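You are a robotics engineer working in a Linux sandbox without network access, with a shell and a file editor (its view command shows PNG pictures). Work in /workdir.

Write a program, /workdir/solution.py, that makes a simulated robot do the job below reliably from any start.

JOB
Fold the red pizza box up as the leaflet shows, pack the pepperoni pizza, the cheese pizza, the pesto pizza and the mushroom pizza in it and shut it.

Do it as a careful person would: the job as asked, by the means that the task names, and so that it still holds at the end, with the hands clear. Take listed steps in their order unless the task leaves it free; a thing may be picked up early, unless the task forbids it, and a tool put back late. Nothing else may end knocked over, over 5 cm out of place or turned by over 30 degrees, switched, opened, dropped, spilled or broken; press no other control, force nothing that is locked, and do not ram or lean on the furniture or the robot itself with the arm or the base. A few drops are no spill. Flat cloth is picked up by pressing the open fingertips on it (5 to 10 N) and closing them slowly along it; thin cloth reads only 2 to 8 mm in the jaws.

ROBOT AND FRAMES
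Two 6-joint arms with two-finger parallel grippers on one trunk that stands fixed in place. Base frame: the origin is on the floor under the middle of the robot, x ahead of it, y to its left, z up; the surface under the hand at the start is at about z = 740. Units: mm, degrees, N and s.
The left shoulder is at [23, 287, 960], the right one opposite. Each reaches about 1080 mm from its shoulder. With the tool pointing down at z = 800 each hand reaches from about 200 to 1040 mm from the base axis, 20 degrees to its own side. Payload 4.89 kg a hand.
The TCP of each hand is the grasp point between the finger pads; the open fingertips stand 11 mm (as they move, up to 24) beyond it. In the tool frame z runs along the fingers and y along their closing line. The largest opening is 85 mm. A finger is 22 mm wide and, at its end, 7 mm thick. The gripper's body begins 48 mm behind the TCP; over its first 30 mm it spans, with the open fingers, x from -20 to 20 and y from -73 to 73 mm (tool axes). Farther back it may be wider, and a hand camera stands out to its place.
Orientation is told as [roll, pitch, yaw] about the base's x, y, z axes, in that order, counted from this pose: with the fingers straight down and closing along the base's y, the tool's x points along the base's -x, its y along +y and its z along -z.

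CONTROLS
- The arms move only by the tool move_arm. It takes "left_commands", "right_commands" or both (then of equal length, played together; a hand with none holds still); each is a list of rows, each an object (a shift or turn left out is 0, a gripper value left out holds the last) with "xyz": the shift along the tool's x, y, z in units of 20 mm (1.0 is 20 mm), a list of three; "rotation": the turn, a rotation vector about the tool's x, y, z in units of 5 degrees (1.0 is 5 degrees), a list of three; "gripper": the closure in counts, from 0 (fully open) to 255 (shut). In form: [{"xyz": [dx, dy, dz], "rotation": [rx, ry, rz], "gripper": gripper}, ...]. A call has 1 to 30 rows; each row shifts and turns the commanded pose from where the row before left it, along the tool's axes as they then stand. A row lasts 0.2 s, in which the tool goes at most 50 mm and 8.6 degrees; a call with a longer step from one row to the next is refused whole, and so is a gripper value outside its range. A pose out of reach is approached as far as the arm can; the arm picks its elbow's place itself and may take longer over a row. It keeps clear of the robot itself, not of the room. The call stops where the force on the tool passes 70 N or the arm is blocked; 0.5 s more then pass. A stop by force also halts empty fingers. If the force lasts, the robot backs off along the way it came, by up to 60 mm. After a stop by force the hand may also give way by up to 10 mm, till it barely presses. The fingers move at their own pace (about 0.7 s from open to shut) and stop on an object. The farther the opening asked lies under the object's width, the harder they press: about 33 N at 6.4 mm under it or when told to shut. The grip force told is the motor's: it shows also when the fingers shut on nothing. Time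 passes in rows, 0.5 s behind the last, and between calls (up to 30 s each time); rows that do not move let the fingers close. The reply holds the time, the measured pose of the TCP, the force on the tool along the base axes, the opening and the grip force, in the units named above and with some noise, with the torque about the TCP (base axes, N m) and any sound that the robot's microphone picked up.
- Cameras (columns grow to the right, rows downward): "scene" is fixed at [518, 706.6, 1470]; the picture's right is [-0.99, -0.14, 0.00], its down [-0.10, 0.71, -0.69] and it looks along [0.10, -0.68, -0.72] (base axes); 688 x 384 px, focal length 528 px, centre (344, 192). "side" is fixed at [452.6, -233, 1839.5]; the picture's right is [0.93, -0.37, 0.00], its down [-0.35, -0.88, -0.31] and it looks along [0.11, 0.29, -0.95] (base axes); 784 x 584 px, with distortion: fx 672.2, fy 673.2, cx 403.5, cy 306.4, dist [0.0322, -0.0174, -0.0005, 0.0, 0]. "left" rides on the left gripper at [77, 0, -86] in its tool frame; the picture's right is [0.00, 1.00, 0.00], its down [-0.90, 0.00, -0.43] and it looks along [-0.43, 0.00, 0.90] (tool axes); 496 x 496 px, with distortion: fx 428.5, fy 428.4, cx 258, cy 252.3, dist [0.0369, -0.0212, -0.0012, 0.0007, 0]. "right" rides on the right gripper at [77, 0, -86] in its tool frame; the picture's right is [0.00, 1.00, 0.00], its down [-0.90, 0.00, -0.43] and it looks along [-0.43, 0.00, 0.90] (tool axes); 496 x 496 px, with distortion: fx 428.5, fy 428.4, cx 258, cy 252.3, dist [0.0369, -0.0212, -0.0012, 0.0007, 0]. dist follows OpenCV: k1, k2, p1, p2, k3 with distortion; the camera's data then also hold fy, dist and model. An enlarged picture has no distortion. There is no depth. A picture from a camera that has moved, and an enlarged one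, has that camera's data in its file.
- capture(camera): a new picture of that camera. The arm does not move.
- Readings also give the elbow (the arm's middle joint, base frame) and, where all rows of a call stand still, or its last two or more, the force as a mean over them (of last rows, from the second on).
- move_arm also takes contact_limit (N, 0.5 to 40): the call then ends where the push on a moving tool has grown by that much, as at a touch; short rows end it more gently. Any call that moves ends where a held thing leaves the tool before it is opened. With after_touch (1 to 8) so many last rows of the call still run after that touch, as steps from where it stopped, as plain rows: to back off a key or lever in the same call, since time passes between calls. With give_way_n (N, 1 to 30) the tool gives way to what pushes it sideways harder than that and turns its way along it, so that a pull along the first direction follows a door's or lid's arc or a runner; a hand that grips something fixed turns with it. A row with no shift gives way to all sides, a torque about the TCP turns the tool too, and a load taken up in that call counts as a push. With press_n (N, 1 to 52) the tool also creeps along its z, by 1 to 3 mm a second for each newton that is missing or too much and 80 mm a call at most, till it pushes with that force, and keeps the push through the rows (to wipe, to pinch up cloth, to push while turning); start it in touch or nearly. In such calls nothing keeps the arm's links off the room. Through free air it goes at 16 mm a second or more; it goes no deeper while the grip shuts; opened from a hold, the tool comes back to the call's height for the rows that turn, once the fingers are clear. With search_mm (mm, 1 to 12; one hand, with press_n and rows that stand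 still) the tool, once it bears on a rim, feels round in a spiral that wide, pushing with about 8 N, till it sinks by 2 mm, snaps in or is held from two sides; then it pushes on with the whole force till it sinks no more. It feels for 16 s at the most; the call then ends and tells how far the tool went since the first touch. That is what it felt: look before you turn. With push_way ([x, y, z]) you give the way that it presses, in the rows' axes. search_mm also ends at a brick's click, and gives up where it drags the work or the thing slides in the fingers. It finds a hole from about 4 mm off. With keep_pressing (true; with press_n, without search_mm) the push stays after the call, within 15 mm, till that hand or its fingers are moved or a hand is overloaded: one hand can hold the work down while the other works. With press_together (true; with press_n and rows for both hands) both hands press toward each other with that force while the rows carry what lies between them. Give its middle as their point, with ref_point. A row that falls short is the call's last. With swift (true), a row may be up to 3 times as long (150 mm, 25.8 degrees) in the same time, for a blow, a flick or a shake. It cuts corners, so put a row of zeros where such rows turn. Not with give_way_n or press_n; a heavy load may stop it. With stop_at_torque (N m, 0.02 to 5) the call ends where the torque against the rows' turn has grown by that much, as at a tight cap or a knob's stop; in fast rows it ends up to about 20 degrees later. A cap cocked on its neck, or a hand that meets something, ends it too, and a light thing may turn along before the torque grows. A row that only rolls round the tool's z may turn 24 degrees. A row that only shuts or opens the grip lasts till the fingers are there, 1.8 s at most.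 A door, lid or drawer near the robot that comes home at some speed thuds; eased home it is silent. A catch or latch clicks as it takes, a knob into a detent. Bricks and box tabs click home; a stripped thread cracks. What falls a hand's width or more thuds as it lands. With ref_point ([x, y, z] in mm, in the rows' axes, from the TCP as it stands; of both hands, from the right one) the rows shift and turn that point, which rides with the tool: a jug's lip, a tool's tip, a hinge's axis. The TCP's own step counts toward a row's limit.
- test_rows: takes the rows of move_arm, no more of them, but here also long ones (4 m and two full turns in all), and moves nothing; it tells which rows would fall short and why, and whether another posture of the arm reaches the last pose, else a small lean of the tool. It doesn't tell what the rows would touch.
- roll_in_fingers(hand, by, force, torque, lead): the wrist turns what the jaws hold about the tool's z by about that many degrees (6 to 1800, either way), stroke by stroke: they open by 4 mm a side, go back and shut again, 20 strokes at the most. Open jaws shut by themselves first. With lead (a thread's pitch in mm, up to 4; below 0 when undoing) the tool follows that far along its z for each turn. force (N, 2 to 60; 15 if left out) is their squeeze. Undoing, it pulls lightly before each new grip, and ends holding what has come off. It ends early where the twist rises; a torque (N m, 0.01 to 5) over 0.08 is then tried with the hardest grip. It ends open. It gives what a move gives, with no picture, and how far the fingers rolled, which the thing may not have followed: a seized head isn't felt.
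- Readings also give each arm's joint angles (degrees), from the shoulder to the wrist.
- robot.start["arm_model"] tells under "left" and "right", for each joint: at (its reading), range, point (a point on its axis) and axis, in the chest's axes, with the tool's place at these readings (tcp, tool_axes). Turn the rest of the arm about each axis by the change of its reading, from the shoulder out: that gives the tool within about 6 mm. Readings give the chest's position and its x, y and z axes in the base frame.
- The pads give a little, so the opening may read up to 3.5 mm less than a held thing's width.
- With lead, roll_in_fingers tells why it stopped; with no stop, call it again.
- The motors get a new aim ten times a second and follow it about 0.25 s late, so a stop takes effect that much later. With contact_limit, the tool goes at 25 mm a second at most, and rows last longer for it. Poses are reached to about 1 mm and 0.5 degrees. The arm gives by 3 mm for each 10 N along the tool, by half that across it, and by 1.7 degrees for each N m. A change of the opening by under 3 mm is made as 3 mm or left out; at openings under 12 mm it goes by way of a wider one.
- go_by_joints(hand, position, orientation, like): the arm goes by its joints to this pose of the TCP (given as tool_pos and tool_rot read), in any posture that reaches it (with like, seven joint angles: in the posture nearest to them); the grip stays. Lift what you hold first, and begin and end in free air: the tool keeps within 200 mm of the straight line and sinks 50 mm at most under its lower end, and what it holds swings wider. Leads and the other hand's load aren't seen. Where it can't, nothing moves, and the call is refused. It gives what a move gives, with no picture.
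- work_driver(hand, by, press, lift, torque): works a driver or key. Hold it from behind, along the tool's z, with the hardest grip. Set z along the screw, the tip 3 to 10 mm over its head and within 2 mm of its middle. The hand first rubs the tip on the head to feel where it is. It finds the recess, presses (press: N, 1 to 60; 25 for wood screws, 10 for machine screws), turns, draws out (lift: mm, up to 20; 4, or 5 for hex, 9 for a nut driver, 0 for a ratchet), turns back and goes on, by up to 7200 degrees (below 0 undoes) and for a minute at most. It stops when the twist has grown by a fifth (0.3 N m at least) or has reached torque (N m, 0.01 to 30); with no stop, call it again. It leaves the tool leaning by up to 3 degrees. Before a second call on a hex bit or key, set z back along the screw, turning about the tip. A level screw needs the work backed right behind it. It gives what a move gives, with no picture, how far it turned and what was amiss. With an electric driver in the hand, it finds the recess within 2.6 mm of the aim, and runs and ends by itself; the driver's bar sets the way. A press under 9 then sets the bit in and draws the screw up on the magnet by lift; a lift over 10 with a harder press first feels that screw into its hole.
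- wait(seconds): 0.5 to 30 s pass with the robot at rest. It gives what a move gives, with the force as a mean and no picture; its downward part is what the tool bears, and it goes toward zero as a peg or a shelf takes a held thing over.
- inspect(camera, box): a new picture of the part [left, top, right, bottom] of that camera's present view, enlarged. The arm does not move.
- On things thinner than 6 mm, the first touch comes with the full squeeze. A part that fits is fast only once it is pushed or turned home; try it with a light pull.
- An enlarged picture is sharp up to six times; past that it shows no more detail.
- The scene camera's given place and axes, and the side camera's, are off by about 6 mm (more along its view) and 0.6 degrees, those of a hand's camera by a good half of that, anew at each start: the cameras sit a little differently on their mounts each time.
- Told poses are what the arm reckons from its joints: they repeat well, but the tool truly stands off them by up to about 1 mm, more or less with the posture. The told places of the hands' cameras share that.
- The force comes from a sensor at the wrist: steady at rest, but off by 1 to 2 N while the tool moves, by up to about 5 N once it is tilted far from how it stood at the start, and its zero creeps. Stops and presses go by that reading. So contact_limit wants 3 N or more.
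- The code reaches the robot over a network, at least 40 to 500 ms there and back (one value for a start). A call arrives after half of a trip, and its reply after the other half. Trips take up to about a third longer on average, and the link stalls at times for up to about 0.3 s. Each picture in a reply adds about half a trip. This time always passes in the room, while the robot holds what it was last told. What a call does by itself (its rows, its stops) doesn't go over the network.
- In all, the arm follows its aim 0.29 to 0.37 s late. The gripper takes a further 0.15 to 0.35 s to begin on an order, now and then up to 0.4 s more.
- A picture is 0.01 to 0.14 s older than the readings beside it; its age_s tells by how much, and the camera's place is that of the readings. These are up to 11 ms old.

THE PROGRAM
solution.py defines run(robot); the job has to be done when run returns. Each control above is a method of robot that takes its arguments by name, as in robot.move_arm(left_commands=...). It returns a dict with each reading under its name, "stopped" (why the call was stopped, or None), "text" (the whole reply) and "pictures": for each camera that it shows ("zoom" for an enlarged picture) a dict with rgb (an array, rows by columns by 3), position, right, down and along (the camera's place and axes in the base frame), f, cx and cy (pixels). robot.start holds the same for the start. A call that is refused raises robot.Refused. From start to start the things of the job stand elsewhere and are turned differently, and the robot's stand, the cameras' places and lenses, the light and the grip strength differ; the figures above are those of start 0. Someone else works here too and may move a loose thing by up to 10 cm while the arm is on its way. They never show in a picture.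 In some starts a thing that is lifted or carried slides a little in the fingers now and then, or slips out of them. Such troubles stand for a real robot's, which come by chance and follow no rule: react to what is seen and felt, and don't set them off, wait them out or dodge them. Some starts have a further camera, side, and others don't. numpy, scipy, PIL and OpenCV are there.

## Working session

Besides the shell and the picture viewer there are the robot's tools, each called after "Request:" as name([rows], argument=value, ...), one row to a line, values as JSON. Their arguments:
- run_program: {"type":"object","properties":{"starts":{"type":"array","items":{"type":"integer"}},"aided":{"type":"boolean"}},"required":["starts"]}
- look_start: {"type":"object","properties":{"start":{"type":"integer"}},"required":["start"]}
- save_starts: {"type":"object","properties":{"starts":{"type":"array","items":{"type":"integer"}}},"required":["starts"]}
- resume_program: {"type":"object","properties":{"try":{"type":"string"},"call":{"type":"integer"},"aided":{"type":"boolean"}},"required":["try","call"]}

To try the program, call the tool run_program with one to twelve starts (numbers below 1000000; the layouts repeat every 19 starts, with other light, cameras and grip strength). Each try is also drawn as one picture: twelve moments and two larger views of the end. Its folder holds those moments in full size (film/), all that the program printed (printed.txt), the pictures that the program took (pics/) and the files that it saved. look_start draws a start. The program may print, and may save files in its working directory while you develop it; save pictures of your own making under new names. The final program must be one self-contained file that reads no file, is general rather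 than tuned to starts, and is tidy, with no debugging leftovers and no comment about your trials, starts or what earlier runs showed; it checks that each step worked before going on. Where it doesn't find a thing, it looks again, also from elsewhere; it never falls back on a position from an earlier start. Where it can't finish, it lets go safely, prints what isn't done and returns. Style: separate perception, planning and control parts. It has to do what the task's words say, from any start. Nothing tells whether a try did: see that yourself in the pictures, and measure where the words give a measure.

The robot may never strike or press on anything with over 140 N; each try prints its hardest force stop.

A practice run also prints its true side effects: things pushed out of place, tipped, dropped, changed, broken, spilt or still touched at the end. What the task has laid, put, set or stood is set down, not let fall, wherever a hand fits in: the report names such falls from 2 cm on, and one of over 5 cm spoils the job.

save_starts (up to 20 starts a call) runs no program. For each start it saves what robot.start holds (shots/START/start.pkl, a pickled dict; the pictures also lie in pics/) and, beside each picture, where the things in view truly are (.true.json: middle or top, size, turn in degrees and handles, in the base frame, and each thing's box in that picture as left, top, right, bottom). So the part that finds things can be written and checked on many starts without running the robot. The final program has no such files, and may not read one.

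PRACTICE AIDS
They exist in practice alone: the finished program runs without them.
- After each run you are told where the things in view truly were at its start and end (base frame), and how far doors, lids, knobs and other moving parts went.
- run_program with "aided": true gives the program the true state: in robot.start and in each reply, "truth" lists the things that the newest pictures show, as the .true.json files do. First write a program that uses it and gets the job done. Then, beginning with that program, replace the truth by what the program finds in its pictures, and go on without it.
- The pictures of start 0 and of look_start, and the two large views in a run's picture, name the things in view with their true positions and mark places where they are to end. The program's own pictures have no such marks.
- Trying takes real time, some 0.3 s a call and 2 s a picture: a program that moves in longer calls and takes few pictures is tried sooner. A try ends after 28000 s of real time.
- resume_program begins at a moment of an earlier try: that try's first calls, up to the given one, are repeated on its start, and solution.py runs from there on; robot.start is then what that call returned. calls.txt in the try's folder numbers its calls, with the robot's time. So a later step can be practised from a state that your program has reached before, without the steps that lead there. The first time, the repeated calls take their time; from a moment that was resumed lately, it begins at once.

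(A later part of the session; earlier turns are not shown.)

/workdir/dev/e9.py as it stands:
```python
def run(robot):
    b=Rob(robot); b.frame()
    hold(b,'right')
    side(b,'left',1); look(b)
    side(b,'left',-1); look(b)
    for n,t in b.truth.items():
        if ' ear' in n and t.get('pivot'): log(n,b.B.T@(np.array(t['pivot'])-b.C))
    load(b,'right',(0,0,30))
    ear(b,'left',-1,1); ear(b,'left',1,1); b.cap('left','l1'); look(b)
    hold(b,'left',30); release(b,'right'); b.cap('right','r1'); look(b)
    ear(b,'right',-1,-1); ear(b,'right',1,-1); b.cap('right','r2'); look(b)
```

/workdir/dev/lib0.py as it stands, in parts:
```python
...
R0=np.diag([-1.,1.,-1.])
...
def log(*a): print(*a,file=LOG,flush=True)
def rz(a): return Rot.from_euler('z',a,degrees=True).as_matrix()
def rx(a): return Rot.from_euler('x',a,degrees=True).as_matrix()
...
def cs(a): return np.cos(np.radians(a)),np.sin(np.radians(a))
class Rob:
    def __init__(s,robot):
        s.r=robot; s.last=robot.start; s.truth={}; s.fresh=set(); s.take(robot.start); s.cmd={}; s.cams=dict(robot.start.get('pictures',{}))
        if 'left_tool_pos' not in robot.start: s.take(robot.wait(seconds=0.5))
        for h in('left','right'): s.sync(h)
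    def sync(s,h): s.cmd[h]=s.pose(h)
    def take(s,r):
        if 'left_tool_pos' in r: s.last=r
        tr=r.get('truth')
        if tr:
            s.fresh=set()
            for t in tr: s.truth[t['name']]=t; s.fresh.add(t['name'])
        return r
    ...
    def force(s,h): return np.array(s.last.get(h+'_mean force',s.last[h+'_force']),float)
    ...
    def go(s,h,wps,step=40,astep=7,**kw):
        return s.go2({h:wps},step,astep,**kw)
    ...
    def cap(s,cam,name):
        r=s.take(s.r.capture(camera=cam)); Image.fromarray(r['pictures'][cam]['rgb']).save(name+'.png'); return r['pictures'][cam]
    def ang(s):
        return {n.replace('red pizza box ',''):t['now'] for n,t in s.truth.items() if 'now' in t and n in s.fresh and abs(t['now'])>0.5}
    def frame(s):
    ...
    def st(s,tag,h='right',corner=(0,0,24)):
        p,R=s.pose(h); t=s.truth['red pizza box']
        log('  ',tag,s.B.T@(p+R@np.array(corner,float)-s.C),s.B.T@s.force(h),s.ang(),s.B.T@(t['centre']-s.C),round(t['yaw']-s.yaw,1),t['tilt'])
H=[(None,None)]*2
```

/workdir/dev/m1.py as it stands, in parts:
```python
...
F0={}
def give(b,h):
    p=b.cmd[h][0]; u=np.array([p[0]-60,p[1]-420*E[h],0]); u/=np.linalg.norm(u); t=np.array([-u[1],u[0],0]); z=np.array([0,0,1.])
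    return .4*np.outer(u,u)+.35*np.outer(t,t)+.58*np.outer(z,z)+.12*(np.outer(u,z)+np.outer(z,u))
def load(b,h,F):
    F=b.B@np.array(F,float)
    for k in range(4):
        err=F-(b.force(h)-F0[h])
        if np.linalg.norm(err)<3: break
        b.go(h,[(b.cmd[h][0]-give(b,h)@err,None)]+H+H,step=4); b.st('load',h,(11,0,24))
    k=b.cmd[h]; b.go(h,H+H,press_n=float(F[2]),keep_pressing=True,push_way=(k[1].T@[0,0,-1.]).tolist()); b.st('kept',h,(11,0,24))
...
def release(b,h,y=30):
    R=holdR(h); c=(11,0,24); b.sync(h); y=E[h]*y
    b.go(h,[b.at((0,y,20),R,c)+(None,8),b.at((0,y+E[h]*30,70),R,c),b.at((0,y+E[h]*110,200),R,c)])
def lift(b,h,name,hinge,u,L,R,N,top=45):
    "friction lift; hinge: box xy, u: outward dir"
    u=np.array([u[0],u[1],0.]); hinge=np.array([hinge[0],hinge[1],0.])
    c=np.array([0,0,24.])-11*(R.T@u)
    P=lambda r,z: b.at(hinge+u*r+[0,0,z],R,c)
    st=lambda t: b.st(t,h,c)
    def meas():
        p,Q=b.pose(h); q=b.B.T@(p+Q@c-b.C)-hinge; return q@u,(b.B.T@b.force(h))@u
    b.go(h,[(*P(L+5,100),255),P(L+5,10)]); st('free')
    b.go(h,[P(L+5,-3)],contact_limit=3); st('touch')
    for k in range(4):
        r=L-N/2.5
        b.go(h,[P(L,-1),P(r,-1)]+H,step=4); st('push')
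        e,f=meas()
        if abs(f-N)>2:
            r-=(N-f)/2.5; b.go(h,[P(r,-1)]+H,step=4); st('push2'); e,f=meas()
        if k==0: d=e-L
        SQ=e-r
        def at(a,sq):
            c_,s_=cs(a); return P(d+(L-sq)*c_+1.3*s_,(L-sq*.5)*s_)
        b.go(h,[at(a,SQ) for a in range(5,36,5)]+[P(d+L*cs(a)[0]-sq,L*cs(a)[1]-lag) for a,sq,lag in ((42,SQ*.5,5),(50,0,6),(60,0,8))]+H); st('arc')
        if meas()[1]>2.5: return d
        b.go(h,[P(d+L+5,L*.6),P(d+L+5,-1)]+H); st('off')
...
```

```bash
cd /workdir; cat > last.sh <<'EOF'
#!/bin/bash
d=$(ls -d /workdir/runs/* | tail -1); echo $d; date; cat $d/log.txt | grep -v "changed by as much" | sed "s/right /r/g; s/left /l/g; s/front /f/g; s/back /b/g; s/'//g" | cut -c1-${1:-300}
EOF
./last.sh
```

```text
/workdir/runs/023_start3
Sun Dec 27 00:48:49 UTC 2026
   load [  0.1 -29.2   2.2] [-0.9  7.1 45.3] {} [-0.2  0.3  1. ] 0.1 0
   load [  0.1 -29.2   2.3] [-1.8 -0.2 44.7] {} [-0.2  0.3  1. ] 0.1 0
   kept [  0.1 -29.2   2.3] [-2.  -0.7 45.2] {} [-0.2  0.3  1. ] 0.1 0
start [-2.  -0.7 45.2] [0. 0. 0.]
no rows [-1.2 -3.1 46.6] [ 0.  -0.1  0. ]
touch [-0.9 -3.  46.5] [ 0.  -0.1  0. ]
wait [-1.  -3.  46.5] [ 0.  -0.1  0. ]
own zero rows [-1.  -2.9 46.5] [ 0.  -0.1  0. ]
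   load [  0.1 -29.2   2.2] [10.6  5.3 47.5] {} [-0.2  0.3  1. ] 0.1 0
   load [ -0.1 -29.2   2.2] [ 9.7  1.4 49.9] {} [-0.2  0.3  1. ] 0.1 0
   kept [ -0.1 -29.2   2.2] [ 9.6  1.3 49.9] {} [-0.2  0.3  1. ] 0.1 0
no rows [ 9.5  1.3 49.8] [0. 0. 0.]
touch [ 9.3  1.2 49.8] [ 0.1 -0.2  0.1]
wait [ 9.   1.1 50. ] [ 0.3 -0.2  0.1]
   load [ -0.3 -29.    2.2] [-8.8 -3.7 50.1] {} [-0.2  0.3  1. ] 0.1 0
   load [ -0.3 -28.9   2.2] [-10.3  -1.9  49.7] {} [-0.2  0.3  1. ] 0.1 0
   kept [ -0.2 -29.    2.1] [-8.7 -0.2 50.3] {} [-0.2  0.3  1. ] 0.1 0
no rows [-8.3  0.1 50.9] [0. 0. 0.]
wait [-8.   0.1 50.9] [-0.2  0.1 -0.2]
```

```bash
cd /workdir; python - <<'EOF'
s=open('dev/m1.py').read()
s=s.replace("""    b.go(h,[b.at((0,y,20),R,c)+(None,8),""","""    b.go(h,[(b.cmd[h][0]+give(b,h)@(b.force(h)-F0[h])+[0,0,10],None)]+H,step=6); b.sync(h)
    b.go(h,[b.at((0,y,20),R,c)+(None,8),""")
s=s.replace("F0={}","F0={'left':np.zeros(3),'right':np.zeros(3)}")
open('dev/m1.py','w').write(s)
EOF
cat dev/lib0.py dev/m1.py dev/e9.py > solution.py
```

```text
(no output)
```

Request:
run_program(starts=[3], aided=true)

```text
start 3: the program ran to its end; ended at 190 s after 61 calls; force stops 0; side effects: pizza box is still touched; picture: runs/024_start3/film.png
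truly, at the start (base frame, mm): red pizza box middle [708.0, 80.0, 741.0], turned -15.0 degrees; pepperoni pizza middle [803.0, -313.0, 753.0], turned 124.0 degrees; red pizza box inside top [709.0, 81.0, 743.0], turned -15.0 degrees; cheese pizza middle [755.0, -239.0, 753.0], turned 164.0 degrees; pesto pizza middle [730.0, -361.0, 753.0], turned -156.0 degrees; mushroom pizza middle [681.0, -288.0, 753.0], turned -116.0 degrees; red pizza box left side middle [609.0, 106.0, 741.0], turned to 0.0 degrees (shut 90.0, open 0.0); red pizza box left back ear middle [637.0, 209.0, 741.0], turned to 0.0 degrees (shut 90.0, open 0.0); red pizza box left front ear middle [582.0, 1.0, 741.0], turned to -0.0 degrees (shut 90.0, open 0.0); pizza project tray middle [742.0, -300.0, 748.0], turned 124.0 degrees; red pizza box back wall middle [736.0, 183.0, 741.0], turned to -0.0 degrees (shut 90.0, open 0.0); red pizza box front wall middle [681.0, -24.0, 741.0], turned to -0.0 degrees (shut 90.0, open 0.0); red pizza box left lid wing middle [673.0, 308.0, 741.0], turned to 0.0 degrees (shut 90.0, open 0.0); red pizza box wall top middle [674.0, -47.0, 741.0], turned to -0.0 degrees (shut 90.0, open 0.0); red pizza box inner wall middle [668.0, -70.0, 741.0], turned to 0.0 degrees (shut 90.0, open 0.0); red pizza box lid middle [762.0, 282.0, 741.0], turned to 0.0 degrees (shut 90.0, open 0.0)
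truly, at the end (base frame, mm): red pizza box middle [708.0, 80.0, 741.0], turned -15.0 degrees; pepperoni pizza middle [803.0, -313.0, 753.0], turned 124.0 degrees; red pizza box inside top [709.0, 82.0, 743.0], turned -15.0 degrees; cheese pizza middle [755.0, -239.0, 753.0], turned 164.0 degrees; pesto pizza middle [730.0, -361.0, 753.0], turned -156.0 degrees; mushroom pizza middle [681.0, -288.0, 753.0], turned -116.0 degrees; red pizza box left back ear middle [671.0, 176.0, 764.0], turned to 90.9 degrees (shut 90.0, open 0.0); red pizza box back wall middle [736.0, 184.0, 741.0], turned to 0.3 degrees (shut 90.0, open 0.0); red pizza box right back ear middle [789.0, 146.0, 765.0], turned to 88.0 degrees (shut 90.0, open 0.0); red pizza box left side middle [628.0, 101.0, 762.0], turned to 84.6 degrees (shut 90.0, open 0.0); red pizza box right front ear middle [744.0, -16.0, 765.0], turned to 88.9 degrees (shut 90.0, open 0.0); red pizza box right side middle [790.0, 59.0, 762.0], turned to 82.3 degrees (shut 90.0, open 0.0); red pizza box front wall middle [681.0, -24.0, 742.0], turned to 0.1 degrees (shut 90.0, open 0.0); red pizza box wall top middle [675.0, -47.0, 742.0], turned to -0.0 degrees (shut 90.0, open 0.0); red pizza box left front ear middle [631.0, 14.0, 764.0], turned to 89.6 degrees (shut 90.0, open 0.0); red pizza box inner wall middle [669.0, -69.0, 742.0], turned to -0.0 degrees (shut 90.0, open 0.0)
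truly, parts that move: red pizza box left side turns from 90 (shut) to 0 (open) degrees: 0 at the start, 0 to 149.4 on the way, 84.6 at the end; red pizza box left back ear turns from 90 (shut) to 0 (open) degrees: 0 at the start, -40.3 to 153 on the way, 90.9 at the end; red pizza box left front ear turns from 90 (shut) to 0 (open) degrees: -0 at the start, -40.4 to 151.1 on the way, 89.6 at the end; red pizza box back wall turns from 90 (shut) to 0 (open) degrees: -0 at the start, -0 to 0.3 on the way, 0.3 at the end; red pizza box front wall turns from 90 (shut) to 0 (open) degrees: -0 at the start, -0 to 0.1 on the way, 0.1 at the end; red pizza box left lid wing turns from 90 (shut) to 0 (open) degrees: 0 at the start, 0 to 0 on the way, 0 at the end; red pizza box wall top turns from 90 (shut) to 0 (open) degrees: -0 at the start, -0 to -0 on the way, -0 at the end; red pizza box inner wall turns from 90 (shut) to 0 (open) degrees: 0 at the start, 0 to 0 on the way, -0 at the end
```

```bash
cd /workdir; ./last.sh
```

```text
/workdir/runs/024_start3
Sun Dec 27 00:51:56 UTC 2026
   load [  0.2 -28.    2.1] [-0.3  7.4 45.3] {} [-0.2  0.3  1. ] 0.1 0
   load [  0.3 -28.    2.2] [ 0.3  2.4 44.5] {} [-0.2  0.3  1. ] 0.1 0
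   kept [  0.3 -28.    2.2] [ 0.5  2.2 44.4] {} [-0.2  0.3  1. ] 0.1 0
   load [  0.4 -28.    2.1] [-9.7 -1.6 51.6] {} [-0.2  0.3  1. ] 0.1 0
   load [  0.4 -28.    2.1] [-9.7 -1.3 50.1] {} [-0.2  0.3  1. ] 0.1 0
   kept [  0.4 -28.    2.1] [-9.6 -1.2 50.1] {} [0.7 0.5 1. ] 0.1 0
   free [128.1  -9.4  10.2] [0.3 0.5 0.5] {} [0.7 0.5 1. ] 0.1 0
   touch [127.6  -9.7  -0.6] [ 0.1 -0.1  0.8] {} [0.7 0.5 1. ] 0.1 0
   push [122.5 -10.1   2.7] [26.7 -0.6 -0.1] {rside: 4.8} [0.7 0.5 1. ] 0.1 0
   push2 [122.4  -9.9   2.6] [25.6 -1.3  0.5] {rside: 4.8} [-0.2  0.3  1. ] 0.1 0
   arc [102.1 -10.3  27.4] [0.3 0.4 0.2] {rside: 2.3} [-0.2  0.3  1. ] 0.1 0
   off [127.8 -10.3  -0.8] [0.4 0.1 1.2] {rside: 2.3} [-0.2  0.3  1. ] 0.1 0
   push [122.3 -10.    2.7] [26.7 -0.8  0.8] {rside: 6.8} [-0.2  0.3  1. ] 0.1 0
   push2 [122.4  -9.9   2.3] [23.1 -1.   1.4] {rside: 6.4} [-0.2  0.3  1. ] 0.1 0
   arc [105.9 -10.   31.4] [11.1  0.7  5.7] {rside: 54.8} [-0.2  0.3  1. ] 0.1 0
d -0.09529134436215259
   holder [ -0.2 -28.4   2.1] [-9.1  0.4 49.7] {rside: 54.8} [-0.2  0.3  1. ] 0.1 0
   155 [55.6 44.9 22.7] [ 7.  -1.  11.5] {rside: 141.1, rfear: -12.1, rbear: -12.1} [-0.2  0.3  1. ] 0.1 0
   held [54.4 44.9 20.9] [ 4.8 -1.   9.7] {rside: 145.0, rfear: -25.2, rbear: -25.2} [-0.2  0.3  1. ] 0.1 0
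   up [110.1  45.1  99.6] [0.1 0.1 0.4] {rside: 85.7, rfear: -11.0, rbear: -11.0} [-0.2  0.3  1. ] 0.1 0
frame [708.2  80.2 740. ] -14.5 {rside: 85.7, rfear: -11.0, rbear: -11.0}
   load [  0.3 -28.6   2.3] [10.   5.8 47.5] {rside: 85.7, rfear: -11.0, rbear: -11.0} [-0.1 -0.2  1. ] -0.5 0
   load [  0.2 -28.7   2.3] [ 9.7  1.4 49.6] {rside: 85.7, rfear: -11.0, rbear: -11.0} [-0.1 -0.2  1. ] -0.5 0
   kept [  0.2 -28.7   2.3] [ 9.6  1.2 49.7] {rside: 85.7, rfear: -11.0, rbear: -11.0} [-0.1 -0.2  1. ] -0.5 0
   free [-127.4  -11.    10.4] [-0.2 -0.4  0.6] {rside: 85.7, rfear: -11.0, rbear: -11.0} [-0.1 -0.2  1. ] -0.5 0
   touch [-126.9  -10.3   -0.4] [-0.4 -0.6  2.5] {rside: 85.7, rfear: -11.0, rbear: -11.0} [-0.1 -0.2  1. ] -0.5 0
   push [-122.2  -10.1   -0.5] [-24.8   3.3   8.2] {rside: 85.7, rfear: -11.0, rbear: -11.0} [-0.1 -0.2  1. ] -0.5 0
   arc [-107.5  -10.    31.2] [-19.5   1.9  13.5] {lside: 50.6, rside: 85.7, rfear: -11.0, rbear: -11.0} [-0.1 -0.2  1. ] -0.5 0
d -0.2630372166155013
   holder [  0.4 -28.7   2.3] [ 9.4 -0.6 48.8] {lside: 50.6, rside: 85.7, rfear: -11.0, rbear: -11.0} [-0.1 -0.2  1. ] -0.5 0
   155 [-54.9  44.9  20.8] [-12.9   0.3  14.4] {lside: 144.2, lbear: -19.2, lfear: -19.2, rside: 85.6, rfear: -11.0, rbear: -11.0} [-0.1 -0.2  1. ] -0.5 0
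   held [-53.   44.6  18.4] [-8.   0.1  9.8] {lside: 149.4, lbear: -40.3, lfear: -40.4, rside: 85.6, rfear: -11.0, rbear: -11.0} [-0.1 -0.2  1. ] -0.5 0
   up [-109.9   44.6  100. ] [0.  0.3 0.1] {lside: 88.2, lbear: -19.2, lfear: -19.2, rside: 85.6, rfear: -11.0, rbear: -11.0} [-0.1 -0.2  1. ] -0.5 0
frame [708.  80. 740.] -14.77498196452251 {lside: 88.2, lbear: -19.2, lfear: -19.2, rside: 85.6, rfear: -11.0, rbear: -11.0}
red pizza box lbear [-81.8  82.9  23. ]
red pizza box lfear [-82.3 -83.8  23. ]
red pizza box rfear [ 83.1 -83.6  23. ]
red pizza box rbear [83.6 83.1 23. ]
   load [  0.2 -28.5   2.5] [-0.8 -4.8 31. ] {lside: 88.2, lbear: -19.2, lfear: -19.2, rside: 85.6, rfear: -11.0, rbear: -11.0} [0. 0. 1.] -0.2 0
   load [  0.3 -28.4   2.5] [ 1.8  0.5 29.1] {lside: 88.2, lbear: -19.2, lfear: -19.2, rside: 85.6, rfear: -11.0, rbear: -11.0} [0. 0. 1.] -0.2 0
   kept [  0.3 -28.4   2.5] [ 1.8  1.  29.6] {lside: 88.2, lbear: -19.2, lfear: -19.2, rside: 85.6, rfear: -11.0, rbear: -11.0} [0. 0. 1.] -0.2 0
   153 [-56.2  62.4  13.7] [0.5 1.  0.3] {lside: 83.8, lbear: 153.0, lfear: -19.2, rside: 85.6, rfear: -11.0, rbear: -10.9} [0. 0. 1.] -0.2 0
   held [-56.2  62.4  13.7] [0.5 0.7 0.3] {lside: 83.7, lbear: 152.9, lfear: -19.2, rside: 85.6, rfear: -11.0, rbear: -10.9} [0. 0. 1.] -0.2 0
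   up [-57.7 105.4  89.9] [0.2 0.1 0.1] {lside: 83.3, lbear: 91.0, lfear: -19.2, rside: 85.6, rfear: -11.0} [0. 0. 1.] -0.2 0
   153 [54.6 62.9 13.4] [-0.4  1.1  1.1] {lside: 83.3, lbear: 91.0, lfear: -19.2, rside: 83.0, rfear: -11.0, rbear: 148.7} [0. 0. 1.] -0.2 0
   held [54.5 62.9 13.2] [-0.6  0.6  0.7] {lside: 83.3, lbear: 91.0, lfear: -19.2, rside: 82.9, rfear: -11.0, rbear: 148.5} [0. 0. 1.] -0.2 0
   up [ 55.2 105.9  89.7] [-0.6 -0.1  0.1] {lside: 83.3, lbear: 91.0, lfear: -19.2, rside: 82.1, rfear: -10.9, rbear: 88.1} [0. 0. 1.] -0.2 0
frame [708.  80. 740.] -14.77498196452251 {lside: 83.3, lbear: 91.0, lfear: -19.2, rside: 82.1, rfear: -10.9, rbear: 88.1}
   load [-1.4 28.   1.5] [-0.7 -4.7 35.9] {lside: 83.3, lbear: 90.9, lfear: -19.2, rside: 82.1, rfear: -10.9, rbear: 88.1} [0. 0. 1.] -0.2 0
   load [-1.4 28.   1.6] [ 0.1 -2.2 27.3] {lside: 83.3, lbear: 90.9, lfear: -19.2, rside: 82.1, rfear: -10.9, rbear: 88.1} [0. 0. 1.] -0.2 0
   kept [-1.4 28.1  1.6] [-0.8 -2.1 30. ] {lside: 83.3, lbear: 90.9, lfear: -19.2, rside: 82.1, rfear: -10.9, rbear: 88.1} [0. 0. 1.] -0.2 0
frame [708.  80. 740.] -14.77498196452251 {lside: 83.3, lbear: 90.9, lfear: -19.2, rside: 82.1, rfear: -10.9, rbear: 88.1}
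   153 [-53.6 -60.6  13.8] [ 0.5 -0.8  0. ] {lside: 85.8, lbear: 90.9, lfear: 151.1, rside: 82.1, rfear: -10.9, rbear: 88.1} [0. 0. 1.] -0.2 0
   held [-53.5 -60.5  13.9] [ 0.6 -0.6 -0. ] {lside: 85.5, lbear: 90.9, lfear: 151.0, rside: 82.0, rfear: -10.9, rbear: 88.1} [0. 0. 1.] -0.2 0
   up [ -53.4 -106.8   90.2] [ 0.1 -0.3 -0.2] {lside: 84.6, lbear: 90.9, lfear: 89.6, rside: 82.0, rfear: -10.9, rbear: 88.1} [0. 0. 1.] -0.2 0
   153 [ 54.3 -61.   13.9] [-0.2 -0.7 -0.1] {lside: 84.6, lbear: 90.9, lfear: 89.6, rside: 83.0, rfear: 149.6, rbear: 88.1} [0. 0. 1.] -0.2 0
   held [ 54.5 -61.   13.9] [-0.4 -0.4 -0.1] {lside: 84.6, lbear: 90.9, lfear: 89.6, rside: 82.7, rfear: 149.7, rbear: 88.1} [0. 0. 1.] -0.2 0
   up [  53.9 -107.3   90.1] [-0.  -0.3 -0.1] {lside: 84.6, lbear: 90.9, lfear: 89.6, rside: 82.3, rfear: 88.9, rbear: 88.0} [0. 0. 1.] -0.2 0
frame [708.  80. 740.] -14.77498196452251 {lside: 84.6, lbear: 90.9, lfear: 89.6, rside: 82.3, rfear: 88.9, rbear: 88.0}
```

```bash
cd /workdir; tail -5 runs/024_start3/calls.txt | cut -c1-200; python -c "
import cv2,numpy as np
d='runs/024_start3/'
a=[cv2.imread(d+n+'.png') for n in ('l1','r1','r2')]
cv2.imwrite('pics/m.png',np.hstack(a))"
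```

```text
57 177.9 s move_arm
58 186.5 s wait
59 189.5 s move_arm
60 189.6 s capture
61 189.9 s capture
```

View /workdir/pics/m.png

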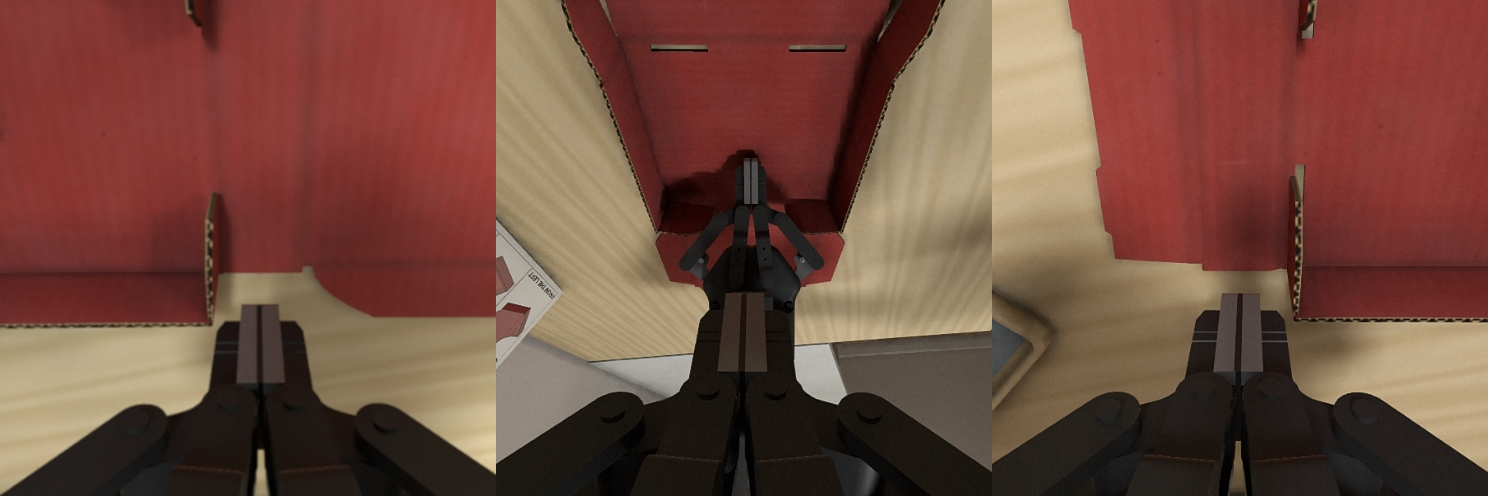

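```bash
cd /workdir; python - <<'EOF'
s=open('dev/lib0.py').read()
s=s.replace("""        return {n.replace('red pizza box ',''):t['now'] for n,t in s.truth.items() if 'now' in t and n in s.fresh and abs(t['now'])>0.5}""",
"""        return {n.replace('red pizza box ',''):t['now'] for n,t in s.truth.items() if 'now' in t and n in s.fresh and abs(t['now'])>0.5 and any(w in n for w in s.watch)}""")
s=s.replace("class Rob:\n","class Rob:\n    watch=['']\n")
s=s.replace("""s.ang(),s.B.T@(t['centre']-s.C),round(t['yaw']-s.yaw,1),t['tilt'])""","""s.ang(),(s.B.T@(t['centre']-s.C))[:2],round(t['yaw']-s.yaw,1),t['tilt'],s.last[h+'_grip_width'])""")
open('dev/lib0.py','w').write(s)
s=open('dev/m1.py').read()
s=s.replace("if meas()[1]>2.5: return d","if meas()[1]>1.8: return d")
open('dev/m1.py','w').write(s)
EOF
cat > dev/e11.py <<'EOF'
def run(robot):
    b=Rob(robot); b.frame(); b.watch=['front wall','top','inner','front ear']
    h='right'; R=rz(90)@R0; c=(-11,0,24)
    load(b,'left',(0,5,45))
    P=lambda y,z: b.at((0,y,z),R,c)
    st=lambda t: b.st(t,h,c)
    b.go(h,[P(-178,110)]); b.cap(h,'a')
    d=lift(b,h,'',(0,-86.5),(0,-1),86.5,R,15); log('d',d)
    for a in (70,80,90):
        b.go(h,[P(-87.8-86.5*cs(a)[0],min(86.5*cs(a)[1]-10,75))]+H,step=6); st(('A',a))
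    for a in (15,30,45,60,75,90):
        c_,s_=cs(a); b.go(h,[P(-86.5+38*s_-1.3*c_,42.2+38*c_+1.3*s_)]+H,step=6); st(('B',a))
    for a in (0,15,30,45,60,75):
        c_,s_=cs(a); b.go(h,[P(22-79.4+26*c_+1.3*s_,42.2-26*s_+1.3*c_)]+H,step=6); st(('C',a))
        if a==45: b.cap(h,'b')
    b.take(robot.wait(seconds=5)); st('held')
    b.go(h,[P(-35,40),P(-45,70),P(-60,110)]+H,step=10); st('up'); b.cap(h,'c'); b.cap('side','d')
EOF
cat dev/lib0.py dev/m1.py dev/e11.py > solution.py
```

```text
(no output)
```

Request:
resume_program(try="024_start3", call=61, aided=true)

```text
start 3: the program ran to its end; ended at 241 s after 29 calls; force stops 0; side effects: pizza box is still touched; picture: runs/025_start3/film.png
truly, at the start (base frame, mm): red pizza box middle [708.0, 80.0, 741.0], turned -15.0 degrees; pepperoni pizza middle [803.0, -313.0, 753.0], turned 124.0 degrees; red pizza box inside top [709.0, 81.0, 743.0], turned -15.0 degrees; cheese pizza middle [755.0, -239.0, 753.0], turned 164.0 degrees; pesto pizza middle [730.0, -361.0, 753.0], turned -156.0 degrees; mushroom pizza middle [681.0, -288.0, 753.0], turned -116.0 degrees; red pizza box left side middle [609.0, 106.0, 741.0], turned to 0.0 degrees (shut 90.0, open 0.0); red pizza box left back ear middle [637.0, 209.0, 741.0], turned to 0.0 degrees (shut 90.0, open 0.0); red pizza box left front ear middle [582.0, 1.0, 741.0], turned to -0.0 degrees (shut 90.0, open 0.0); pizza project tray middle [742.0, -300.0, 748.0], turned 124.0 degrees; red pizza box back wall middle [736.0, 183.0, 741.0], turned to -0.0 degrees (shut 90.0, open 0.0); red pizza box front wall middle [681.0, -24.0, 741.0], turned to -0.0 degrees (shut 90.0, open 0.0); red pizza box left lid wing middle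 [673.0, 308.0, 741.0], turned to 0.0 degrees (shut 90.0, open 0.0); red pizza box wall top middle [674.0, -47.0, 741.0], turned to -0.0 degrees (shut 90.0, open 0.0); red pizza box inner wall middle [668.0, -70.0, 741.0], turned to 0.0 degrees (shut 90.0, open 0.0); red pizza box lid middle [762.0, 282.0, 741.0], turned to 0.0 degrees (shut 90.0, open 0.0)
truly, at the end (base frame, mm): red pizza box middle [708.0, 79.0, 741.0], turned -15.0 degrees; pepperoni pizza middle [803.0, -313.0, 753.0], turned 124.0 degrees; red pizza box inside top [709.0, 81.0, 743.0], turned -15.0 degrees; cheese pizza middle [755.0, -239.0, 753.0], turned 164.0 degrees; pesto pizza middle [730.0, -361.0, 753.0], turned -156.0 degrees; mushroom pizza middle [681.0, -288.0, 753.0], turned -116.0 degrees; red pizza box left back ear middle [673.0, 174.0, 762.0], turned to 90.9 degrees (shut 90.0, open 0.0); red pizza box back wall middle [736.0, 183.0, 741.0], turned to 0.4 degrees (shut 90.0, open 0.0); red pizza box right back ear middle [787.0, 145.0, 763.0], turned to 88.0 degrees (shut 90.0, open 0.0); red pizza box inner wall middle [684.0, -11.0, 793.0], turned to 36.0 degrees (shut 90.0, open 0.0); red pizza box left side middle [629.0, 100.0, 762.0], turned to 88.6 degrees (shut 90.0, open 0.0); red pizza box right side middle [788.0, 58.0, 762.0], turned to 86.0 degrees (shut 90.0, open 0.0); red pizza box wall top middle [680.0, -28.0, 777.0], turned to 54.3 degrees (shut 90.0, open 0.0); red pizza box front wall middle [683.0, -17.0, 758.0], turned to 52.5 degrees (shut 90.0, open 0.0); red pizza box left front ear middle [632.0, 13.0, 763.0], turned to 88.8 degrees (shut 90.0, open 0.0); red pizza box right front ear middle [742.0, -17.0, 764.0], turned to 87.5 degrees (shut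 90.0, open 0.0)
truly, parts that move: red pizza box left side turns from 90 (shut) to 0 (open) degrees: 0 at the start, 0 to 149.4 on the way, 88.6 at the end; red pizza box left back ear turns from 90 (shut) to 0 (open) degrees: 0 at the start, -40.3 to 153 on the way, 90.9 at the end; red pizza box left front ear turns from 90 (shut) to 0 (open) degrees: -0 at the start, -40.4 to 151.1 on the way, 88.8 at the end; red pizza box back wall turns from 90 (shut) to 0 (open) degrees: -0 at the start, -0 to 0.4 on the way, 0.4 at the end; red pizza box front wall turns from 90 (shut) to 0 (open) degrees: -0 at the start, -0 to 91.3 on the way, 52.5 at the end; red pizza box left lid wing turns from 90 (shut) to 0 (open) degrees: 0 at the start, 0 to 0 on the way, 0 at the end; red pizza box wall top turns from 90 (shut) to 0 (open) degrees: -0 at the start, -0 to 93.6 on the way, 54.3 at the end; red pizza box inner wall turns from 90 (shut) to 0 (open) degrees: 0 at the start, 0 to 65 on the way, 36 at the end
```

```bash
cd /workdir; ./last.sh
```

```text
/workdir/runs/025_start3
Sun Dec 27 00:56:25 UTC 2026
   load [-1.  28.4  1.7] [-0.5  0.1 47.4] {rfear: 88.9, lfear: 89.6} [0. 0.] -0.2 0 0.0
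   load [-1.  28.3  1.7] [-1.4  5.2 45.4] {rfear: 88.9, lfear: 89.6} [0. 0.] -0.2 0 0.0
   kept [-1.  28.2  1.7] [-1.4  5.4 45. ] {rfear: 88.9, lfear: 89.6} [0. 0.] -0.2 0 0.0
   free [  -0.4 -178.7   10.1] [ 0.2 -0.3 -0.2] {rfear: 88.9, lfear: 89.6} [0. 0.] -0.2 0 0.0
   touch [  -0.1 -178.5    0. ] [ 0.1 -0.9  1.2] {rfear: 88.9, lfear: 89.6} [0. 0.] -0.2 0 0.0
   push [  -0.1 -173.4    0. ] [ -2.1 -15.6   5.4] {rfear: 88.8, lfear: 89.6} [0. 0.] -0.2 0 0.0
   arc [  -0.2 -131.5   66.6] [ 0.1 -4.2  1.8] {rfear: 88.8, fwall: 33.2, wall top: 34.0, lfear: 89.6, inner wall: 13.2} [0. 0.] -0.2 0 0.0
d 0.4166555322788099
   (A, 70) [   0.2 -118.4   72.1] [-0.1 -3.2  1.4] {rfear: 88.8, fwall: 42.4, wall top: 37.5, lfear: 89.6, inner wall: 11.9} [0. 0.] -0.2 0 0.0
   (A, 80) [  -0.1 -103.3   75.4] [ 0.6 -2.7  1.6] {rfear: 88.8, fwall: 55.8, wall top: 36.6, lfear: 89.6, inner wall: 10.4} [0. 0.] -0.2 0 0.0
   (A, 90) [ -0.2 -87.8  75.6] [ 0.3 -2.1  2.4] {rfear: 88.8, fwall: 69.5, wall top: 35.2, lfear: 89.6, inner wall: 9.5} [0. 0.] -0.2 0 0.0
   (B, 15) [ -0.4 -78.1  79. ] [-0.2 -2.   0.2] {rfear: 88.8, fwall: 80.7, wall top: 28.5, lfear: 89.6, inner wall: 6.3} [0. 0.] -0.2 0 0.0
   (B, 30) [ -0.6 -69.   76. ] [ 0.5 -1.5  1.3] {rfear: 89.4, fwall: 88.4, wall top: 28.4, lfear: 89.6, inner wall: 6.2} [0. 0.] -0.2 0 0.0
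   (B, 45) [ -0.2 -61.2  70.7] [-1.4 -2.2  2.4] {rfear: 93.7, fwall: 91.0, wall top: 35.4, lfear: 94.7, inner wall: 8.9} [0. 0.] -0.2 0 0.0
   (B, 60) [ -0.2 -54.4  62.7] [-0.8 -2.   3.5] {rfear: 96.4, fwall: 91.2, wall top: 48.7, lfear: 99.3, inner wall: 11.3} [0. 0.] -0.2 0 0.0
   (B, 75) [ -0.1 -50.2  54.4] [-0.2 -2.1  3.3] {rfear: 99.6, fwall: 91.3, wall top: 62.9, lfear: 100.6, inner wall: 11.3} [0. 0.] -0.2 0 0.0
   (B, 90) [ -0.2 -48.8  46.4] [-1.  -2.9  7.2] {rfear: 100.4, fwall: 91.3, wall top: 67.2, lfear: 100.3, inner wall: 21.4} [0. 0.] -0.2 0 0.0
   (C, 0) [  0.2 -31.9  45.6] [ 0.3 -3.5  6.4] {rfear: 100.9, fwall: 91.3, wall top: 68.6, lfear: 101.0, inner wall: 21.3} [0. 0.] -0.2 0 0.0
   (C, 15) [  0.  -32.4  40.9] [ 0. -3. 10.] {rfear: 99.7, fwall: 91.1, wall top: 63.9, lfear: 99.8, inner wall: 37.7} [0. 0.] -0.2 0 0.0
   (C, 30) [ -0.3 -33.7  31.9] [0.9 0.1 5. ] {rfear: 95.3, fwall: 90.8, wall top: 71.3, lfear: 95.3, inner wall: 48.0} [0. 0.] -0.2 0 0.0
   (C, 45) [ -0.1 -36.7  26.6] [-0.2  0.9  3.9] {rfear: 93.0, fwall: 89.8, wall top: 83.1, lfear: 93.0, inner wall: 47.9} [0. 0.] -0.2 0 0.0
   (C, 60) [ -0.4 -40.9  22.1] [-0.1  3.3  3.3] {rfear: 89.7, fwall: 87.6, wall top: 92.5, lfear: 89.7, inner wall: 49.8} [ 0.3 -0.9] -0.2 0 0.0
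   (C, 75) [ -0.6 -47.1  17.3] [ 1.   5.4 -0. ] {rfear: 89.9, fwall: 88.4, wall top: 93.3, lfear: 89.9, inner wall: 64.8} [ 0.3 -0.9] -0.2 0 0.0
   held [ -0.6 -47.6  17.2] [ 0.6  4.6 -0. ] {rfear: 89.4, fwall: 88.4, wall top: 93.6, lfear: 89.4, inner wall: 65.0} [ 0.3 -0.9] -0.2 0 0.0
   up [ -0.4 -60.1 109.4] [-0.1 -0.1  0. ] {rfear: 87.5, fwall: 52.5, wall top: 54.3, lfear: 88.8, inner wall: 36.0} [ 0.3 -0.9] -0.2 0 0.0
```

```bash
cd /workdir; tail -6 runs/025_start3/calls.txt; cat > dev/e12.py <<'EOF'
def run(robot):
    b=Rob(robot); b.frame(); b.watch=['front wall','top','inner','front ear','side']
    h='right'; R=rz(90)@R0; c=(11,0,24)
    P=lambda y,z: b.at((0,y,z),R,c)
    st=lambda t: b.st(t,h,c)
    st('start')
    for y in (-73,-75,-77,-79,-81,-83,-85):
        b.go(h,[P(y,15)]+H,step=6); st(y)
    b.go(h,[P(-70,15),P(-60,70),P(-60,110)]+H,step=10); st('up'); b.cap(h,'c'); b.cap('side','d')
EOF
cat dev/lib0.py dev/m1.py dev/e12.py > solution.py
```

```text
85 230.2 s move_arm
86 231.7 s move_arm
87 237.3 s wait
88 240.9 s move_arm
89 241.0 s capture
90 241.3 s capture
```

Request:
resume_program(try="025_start3", call=87, aided=true)

```text
start 3: the program ran to its end; ended at 251 s after 10 calls; force stops 0; side effects: pizza box is still touched; picture: runs/026_start3/film.png
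truly, at the start (base frame, mm): red pizza box middle [708.0, 80.0, 741.0], turned -15.0 degrees; pepperoni pizza middle [803.0, -313.0, 753.0], turned 124.0 degrees; red pizza box inside top [709.0, 81.0, 743.0], turned -15.0 degrees; cheese pizza middle [755.0, -239.0, 753.0], turned 164.0 degrees; pesto pizza middle [730.0, -361.0, 753.0], turned -156.0 degrees; mushroom pizza middle [681.0, -288.0, 753.0], turned -116.0 degrees; red pizza box left side middle [609.0, 106.0, 741.0], turned to 0.0 degrees (shut 90.0, open 0.0); red pizza box left back ear middle [637.0, 209.0, 741.0], turned to 0.0 degrees (shut 90.0, open 0.0); red pizza box left front ear middle [582.0, 1.0, 741.0], turned to -0.0 degrees (shut 90.0, open 0.0); pizza project tray middle [742.0, -300.0, 748.0], turned 124.0 degrees; red pizza box back wall middle [736.0, 183.0, 741.0], turned to -0.0 degrees (shut 90.0, open 0.0); red pizza box front wall middle [681.0, -24.0, 741.0], turned to -0.0 degrees (shut 90.0, open 0.0); red pizza box left lid wing middle [673.0, 308.0, 741.0], turned to 0.0 degrees (shut 90.0, open 0.0); red pizza box wall top middle [674.0, -47.0, 741.0], turned to -0.0 degrees (shut 90.0, open 0.0); red pizza box inner wall middle [668.0, -70.0, 741.0], turned to 0.0 degrees (shut 90.0, open 0.0); red pizza box lid middle [762.0, 282.0, 741.0], turned to 0.0 degrees (shut 90.0, open 0.0)
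truly, at the end (base frame, mm): red pizza box middle [707.0, 75.0, 741.0], turned -15.0 degrees; pepperoni pizza middle [803.0, -313.0, 753.0], turned 124.0 degrees; red pizza box inside top [708.0, 77.0, 743.0], turned -15.0 degrees; cheese pizza middle [755.0, -239.0, 753.0], turned 164.0 degrees; pesto pizza middle [730.0, -361.0, 753.0], turned -156.0 degrees; mushroom pizza middle [681.0, -288.0, 753.0], turned -116.0 degrees; red pizza box left back ear middle [672.0, 170.0, 762.0], turned to 90.8 degrees (shut 90.0, open 0.0); red pizza box back wall middle [735.0, 179.0, 741.0], turned to 0.4 degrees (shut 90.0, open 0.0); red pizza box right back ear middle [786.0, 141.0, 763.0], turned to 88.0 degrees (shut 90.0, open 0.0); red pizza box left side middle [628.0, 96.0, 762.0], turned to 88.6 degrees (shut 90.0, open 0.0); red pizza box right side middle [788.0, 54.0, 762.0], turned to 86.0 degrees (shut 90.0, open 0.0); red pizza box inner wall middle [684.0, -13.0, 789.0], turned to 47.8 degrees (shut 90.0, open 0.0); red pizza box wall top middle [679.0, -32.0, 777.0], turned to 54.7 degrees (shut 90.0, open 0.0); red pizza box front wall middle [682.0, -21.0, 758.0], turned to 52.5 degrees (shut 90.0, open 0.0); red pizza box left front ear middle [632.0, 8.0, 763.0], turned to 88.4 degrees (shut 90.0, open 0.0); red pizza box right front ear middle [741.0, -21.0, 764.0], turned to 87.4 degrees (shut 90.0, open 0.0)
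truly, parts that move: red pizza box left side turns from 90 (shut) to 0 (open) degrees: 0 at the start, 0 to 89.4 on the way, 88.6 at the end; red pizza box left back ear turns from 90 (shut) to 0 (open) degrees: 0 at the start, 0 to 90.9 on the way, 90.8 at the end; red pizza box left front ear turns from 90 (shut) to 0 (open) degrees: -0 at the start, -0 to 101 on the way, 88.4 at the end; red pizza box back wall turns from 90 (shut) to 0 (open) degrees: -0 at the start, -0 to 0.4 on the way, 0.4 at the end; red pizza box front wall turns from 90 (shut) to 0 (open) degrees: -0 at the start, -0 to 91.3 on the way, 52.5 at the end; red pizza box left lid wing turns from 90 (shut) to 0 (open) degrees: 0 at the start, 0 to 0 on the way, 0 at the end; red pizza box wall top turns from 90 (shut) to 0 (open) degrees: -0 at the start, -0 to 93.6 on the way, 54.7 at the end; red pizza box inner wall turns from 90 (shut) to 0 (open) degrees: 0 at the start, 0 to 90.3 on the way, 47.8 at the end
```

```bash
cd /workdir; ./last.sh
```

```text
/workdir/runs/026_start3
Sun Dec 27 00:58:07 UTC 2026
   start [ -0.9 -68.8  17.1] [ 0.6  4.6 -0. ] {inner wall: 65.0, wall top: 93.6, fwall: 88.4, lfear: 89.4, rfear: 89.4, lside: 89.4, rside: 89.4} [0. 0.] -0.2 0 0.0
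   -73 [ -0.9 -69.3  17. ] [-1.6 13.6  3.4] {inner wall: 65.2, wall top: 93.5, fwall: 88.4, lfear: 89.4, rfear: 89.4, lside: 89.4, rside: 89.4} [0. 0.] -0.2 0 0.0
   -75 [ -0.8 -70.   16.9] [-1.5 17.9  2.8] {inner wall: 65.7, wall top: 93.2, fwall: 88.4, lfear: 89.4, rfear: 89.4, lside: 89.4, rside: 89.4} [ 0.3 -0.9] -0.2 0 0.0
   -77 [ -0.7 -71.   16.8] [-0.9 19.5  2.2] {inner wall: 66.4, wall top: 92.8, fwall: 88.4, lfear: 89.4, rfear: 89.4, lside: 89.4, rside: 89.4} [ 0.3 -0.9] -0.2 0 0.0
   -79 [ -0.6 -72.2  16.8] [-0.7 22.4  1.8] {inner wall: 67.5, wall top: 92.0, fwall: 88.4, lfear: 89.4, rfear: 89.4, lside: 89.4, rside: 89.4} [ 0.5 -1.9] -0.2 0 0.0
   -81 [ -0.4 -74.9  17.8] [-0.6 20.2  2.3] {inner wall: 79.2, wall top: 84.5, fwall: 88.2, lfear: 89.4, rfear: 89.4, lside: 89.4, rside: 89.3} [ 0.8 -2.9] -0.2 0 0.0
   -83 [ -0.5 -75.7  17.7] [-0.7 22.6  3.2] {inner wall: 82.5, wall top: 82.4, fwall: 88.2, lfear: 89.4, rfear: 89.4, lside: 89.3, rside: 89.3} [ 0.8 -2.9] -0.2 0 0.0
   -85 [ -0.3 -77.9  18.2] [-0.5 22.9  3.1] {inner wall: 90.3, wall top: 77.6, fwall: 88.4, lfear: 89.4, rfear: 89.4, lside: 89.3, rside: 89.3} [ 0.1 -4.1] -0.2 0 0.0
   up [  0.2 -60.8 110.5] [ 0.2 -0.4 -0. ] {inner wall: 47.8, wall top: 54.7, fwall: 52.5, lfear: 88.4, rfear: 87.4, lside: 88.6, rside: 86.0} [ 0.1 -4.1] -0.2 0 0.0
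```

```bash
cd /workdir; cat >> dev/m1.py <<'EOF'
def tipz(w): return 24-57*(0.9945-np.sqrt(1-((w/2-6)/57)**2))
def gr(w): return int(np.clip(round((85-w)*3),0,255))
def pinch(b,h='right',x=0):
    def Q(y,z,w,t):
        R=rx(t)@R0
        return (*b.at((x,y,z),R,(0,-w/2,tipz(w))),gr(w))
    st=lambda t,w: b.st(t,h,(0,-w/2,tipz(w)))
    b.go(h,[Q(-125,90,70,25),Q(-125,28,70,25)]+H); st('out',70)
    b.go(h,[Q(-105,30,70,25),Q(-88,33,70,25)]+H,step=6); st('in',70)
    b.go(h,[Q(-88,34,w,25) for w in (62,54,46,40,37)]+H); st('over',37)
    for g in (10,20,30,40,50,60):
        c,s=cs(g); t=25*(1-g/60); y=-79.4+27*c+1.3*s; z=42.2-27*s+1.3*c; w=(y+88)/cs(t)[0]
        b.go(h,[Q(-88,z-w*cs(t)[1],w,t)]+H); st(g,w)
    for w in (19,15,11,2):
        p=Q(-88,19+min(2,(23-w)/4),max(w,9.7),0)
        b.go(h,[(p[0],p[1],gr(w))]+H+H); st(w,max(w,9.7))
    p=b.cmd[h][0]
    b.go(h,[(None,None,gr(30))]+H+H); st('open',30)
    b.go(h,[(p+[0,0,90],None)]+H); st('up',30)
EOF
cat > dev/e12.py <<'EOF'
def run(robot):
    b=Rob(robot); b.cap('side','d'); b.frame(); b.watch=['front wall','top','inner','front ear','side']
    pinch(b); b.cap('right','c'); b.cap('side','d')
EOF
cat dev/lib0.py dev/m1.py dev/e12.py > solution.py
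```

```text
(no output)
```

Request:
resume_program(try="025_start3", call=88, aided=true)

```text
start 3: the program ran to its end; ended at 271 s after 18 calls; force stops 0; side effects: pizza box is still touched; picture: runs/027_start3/film.png
truly, at the start (base frame, mm): red pizza box middle [708.0, 80.0, 741.0], turned -15.0 degrees; pepperoni pizza middle [803.0, -313.0, 753.0], turned 124.0 degrees; red pizza box inside top [709.0, 81.0, 743.0], turned -15.0 degrees; cheese pizza middle [755.0, -239.0, 753.0], turned 164.0 degrees; pesto pizza middle [730.0, -361.0, 753.0], turned -156.0 degrees; mushroom pizza middle [681.0, -288.0, 753.0], turned -116.0 degrees; red pizza box left side middle [609.0, 106.0, 741.0], turned to 0.0 degrees (shut 90.0, open 0.0); red pizza box left back ear middle [637.0, 209.0, 741.0], turned to 0.0 degrees (shut 90.0, open 0.0); red pizza box left front ear middle [582.0, 1.0, 741.0], turned to -0.0 degrees (shut 90.0, open 0.0); pizza project tray middle [742.0, -300.0, 748.0], turned 124.0 degrees; red pizza box back wall middle [736.0, 183.0, 741.0], turned to -0.0 degrees (shut 90.0, open 0.0); red pizza box front wall middle [681.0, -24.0, 741.0], turned to -0.0 degrees (shut 90.0, open 0.0); red pizza box left lid wing middle [673.0, 308.0, 741.0], turned to 0.0 degrees (shut 90.0, open 0.0); red pizza box wall top middle [674.0, -47.0, 741.0], turned to -0.0 degrees (shut 90.0, open 0.0); red pizza box inner wall middle [668.0, -70.0, 741.0], turned to 0.0 degrees (shut 90.0, open 0.0); red pizza box lid middle [762.0, 282.0, 741.0], turned to 0.0 degrees (shut 90.0, open 0.0)
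truly, at the end (base frame, mm): red pizza box middle [708.0, 79.0, 741.0], turned -15.0 degrees; pepperoni pizza middle [803.0, -313.0, 753.0], turned 124.0 degrees; red pizza box inside top [709.0, 80.0, 743.0], turned -15.0 degrees; cheese pizza middle [755.0, -239.0, 753.0], turned 164.0 degrees; pesto pizza middle [730.0, -361.0, 753.0], turned -156.0 degrees; mushroom pizza middle [681.0, -288.0, 753.0], turned -116.0 degrees; red pizza box left back ear middle [673.0, 174.0, 762.0], turned to 90.8 degrees (shut 90.0, open 0.0); red pizza box back wall middle [736.0, 182.0, 741.0], turned to 0.4 degrees (shut 90.0, open 0.0); red pizza box right back ear middle [787.0, 145.0, 763.0], turned to 88.0 degrees (shut 90.0, open 0.0); red pizza box inner wall middle [685.0, -10.0, 789.0], turned to 47.4 degrees (shut 90.0, open 0.0); red pizza box left side middle [629.0, 100.0, 762.0], turned to 88.5 degrees (shut 90.0, open 0.0); red pizza box right side middle [788.0, 58.0, 762.0], turned to 86.0 degrees (shut 90.0, open 0.0); red pizza box wall top middle [680.0, -28.0, 777.0], turned to 54.4 degrees (shut 90.0, open 0.0); red pizza box front wall middle [683.0, -17.0, 758.0], turned to 52.5 degrees (shut 90.0, open 0.0); red pizza box left front ear middle [632.0, 12.0, 763.0], turned to 89.4 degrees (shut 90.0, open 0.0); red pizza box right front ear middle [742.0, -17.0, 764.0], turned to 88.2 degrees (shut 90.0, open 0.0)
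truly, parts that move: red pizza box left side turns from 90 (shut) to 0 (open) degrees: 0 at the start, 0 to 89.4 on the way, 88.5 at the end; red pizza box left back ear turns from 90 (shut) to 0 (open) degrees: 0 at the start, 0 to 90.9 on the way, 90.8 at the end; red pizza box left front ear turns from 90 (shut) to 0 (open) degrees: -0 at the start, -0 to 89.4 on the way, 89.4 at the end; red pizza box back wall turns from 90 (shut) to 0 (open) degrees: -0 at the start, -0 to 0.4 on the way, 0.4 at the end; red pizza box front wall turns from 90 (shut) to 0 (open) degrees: -0 at the start, -0 to 89 on the way, 52.5 at the end; red pizza box left lid wing turns from 90 (shut) to 0 (open) degrees: 0 at the start, 0 to 0 on the way, -0 at the end; red pizza box wall top turns from 90 (shut) to 0 (open) degrees: -0 at the start, -0 to 93.6 on the way, 54.4 at the end; red pizza box inner wall turns from 90 (shut) to 0 (open) degrees: 0 at the start, 0 to 88 on the way, 47.4 at the end
```

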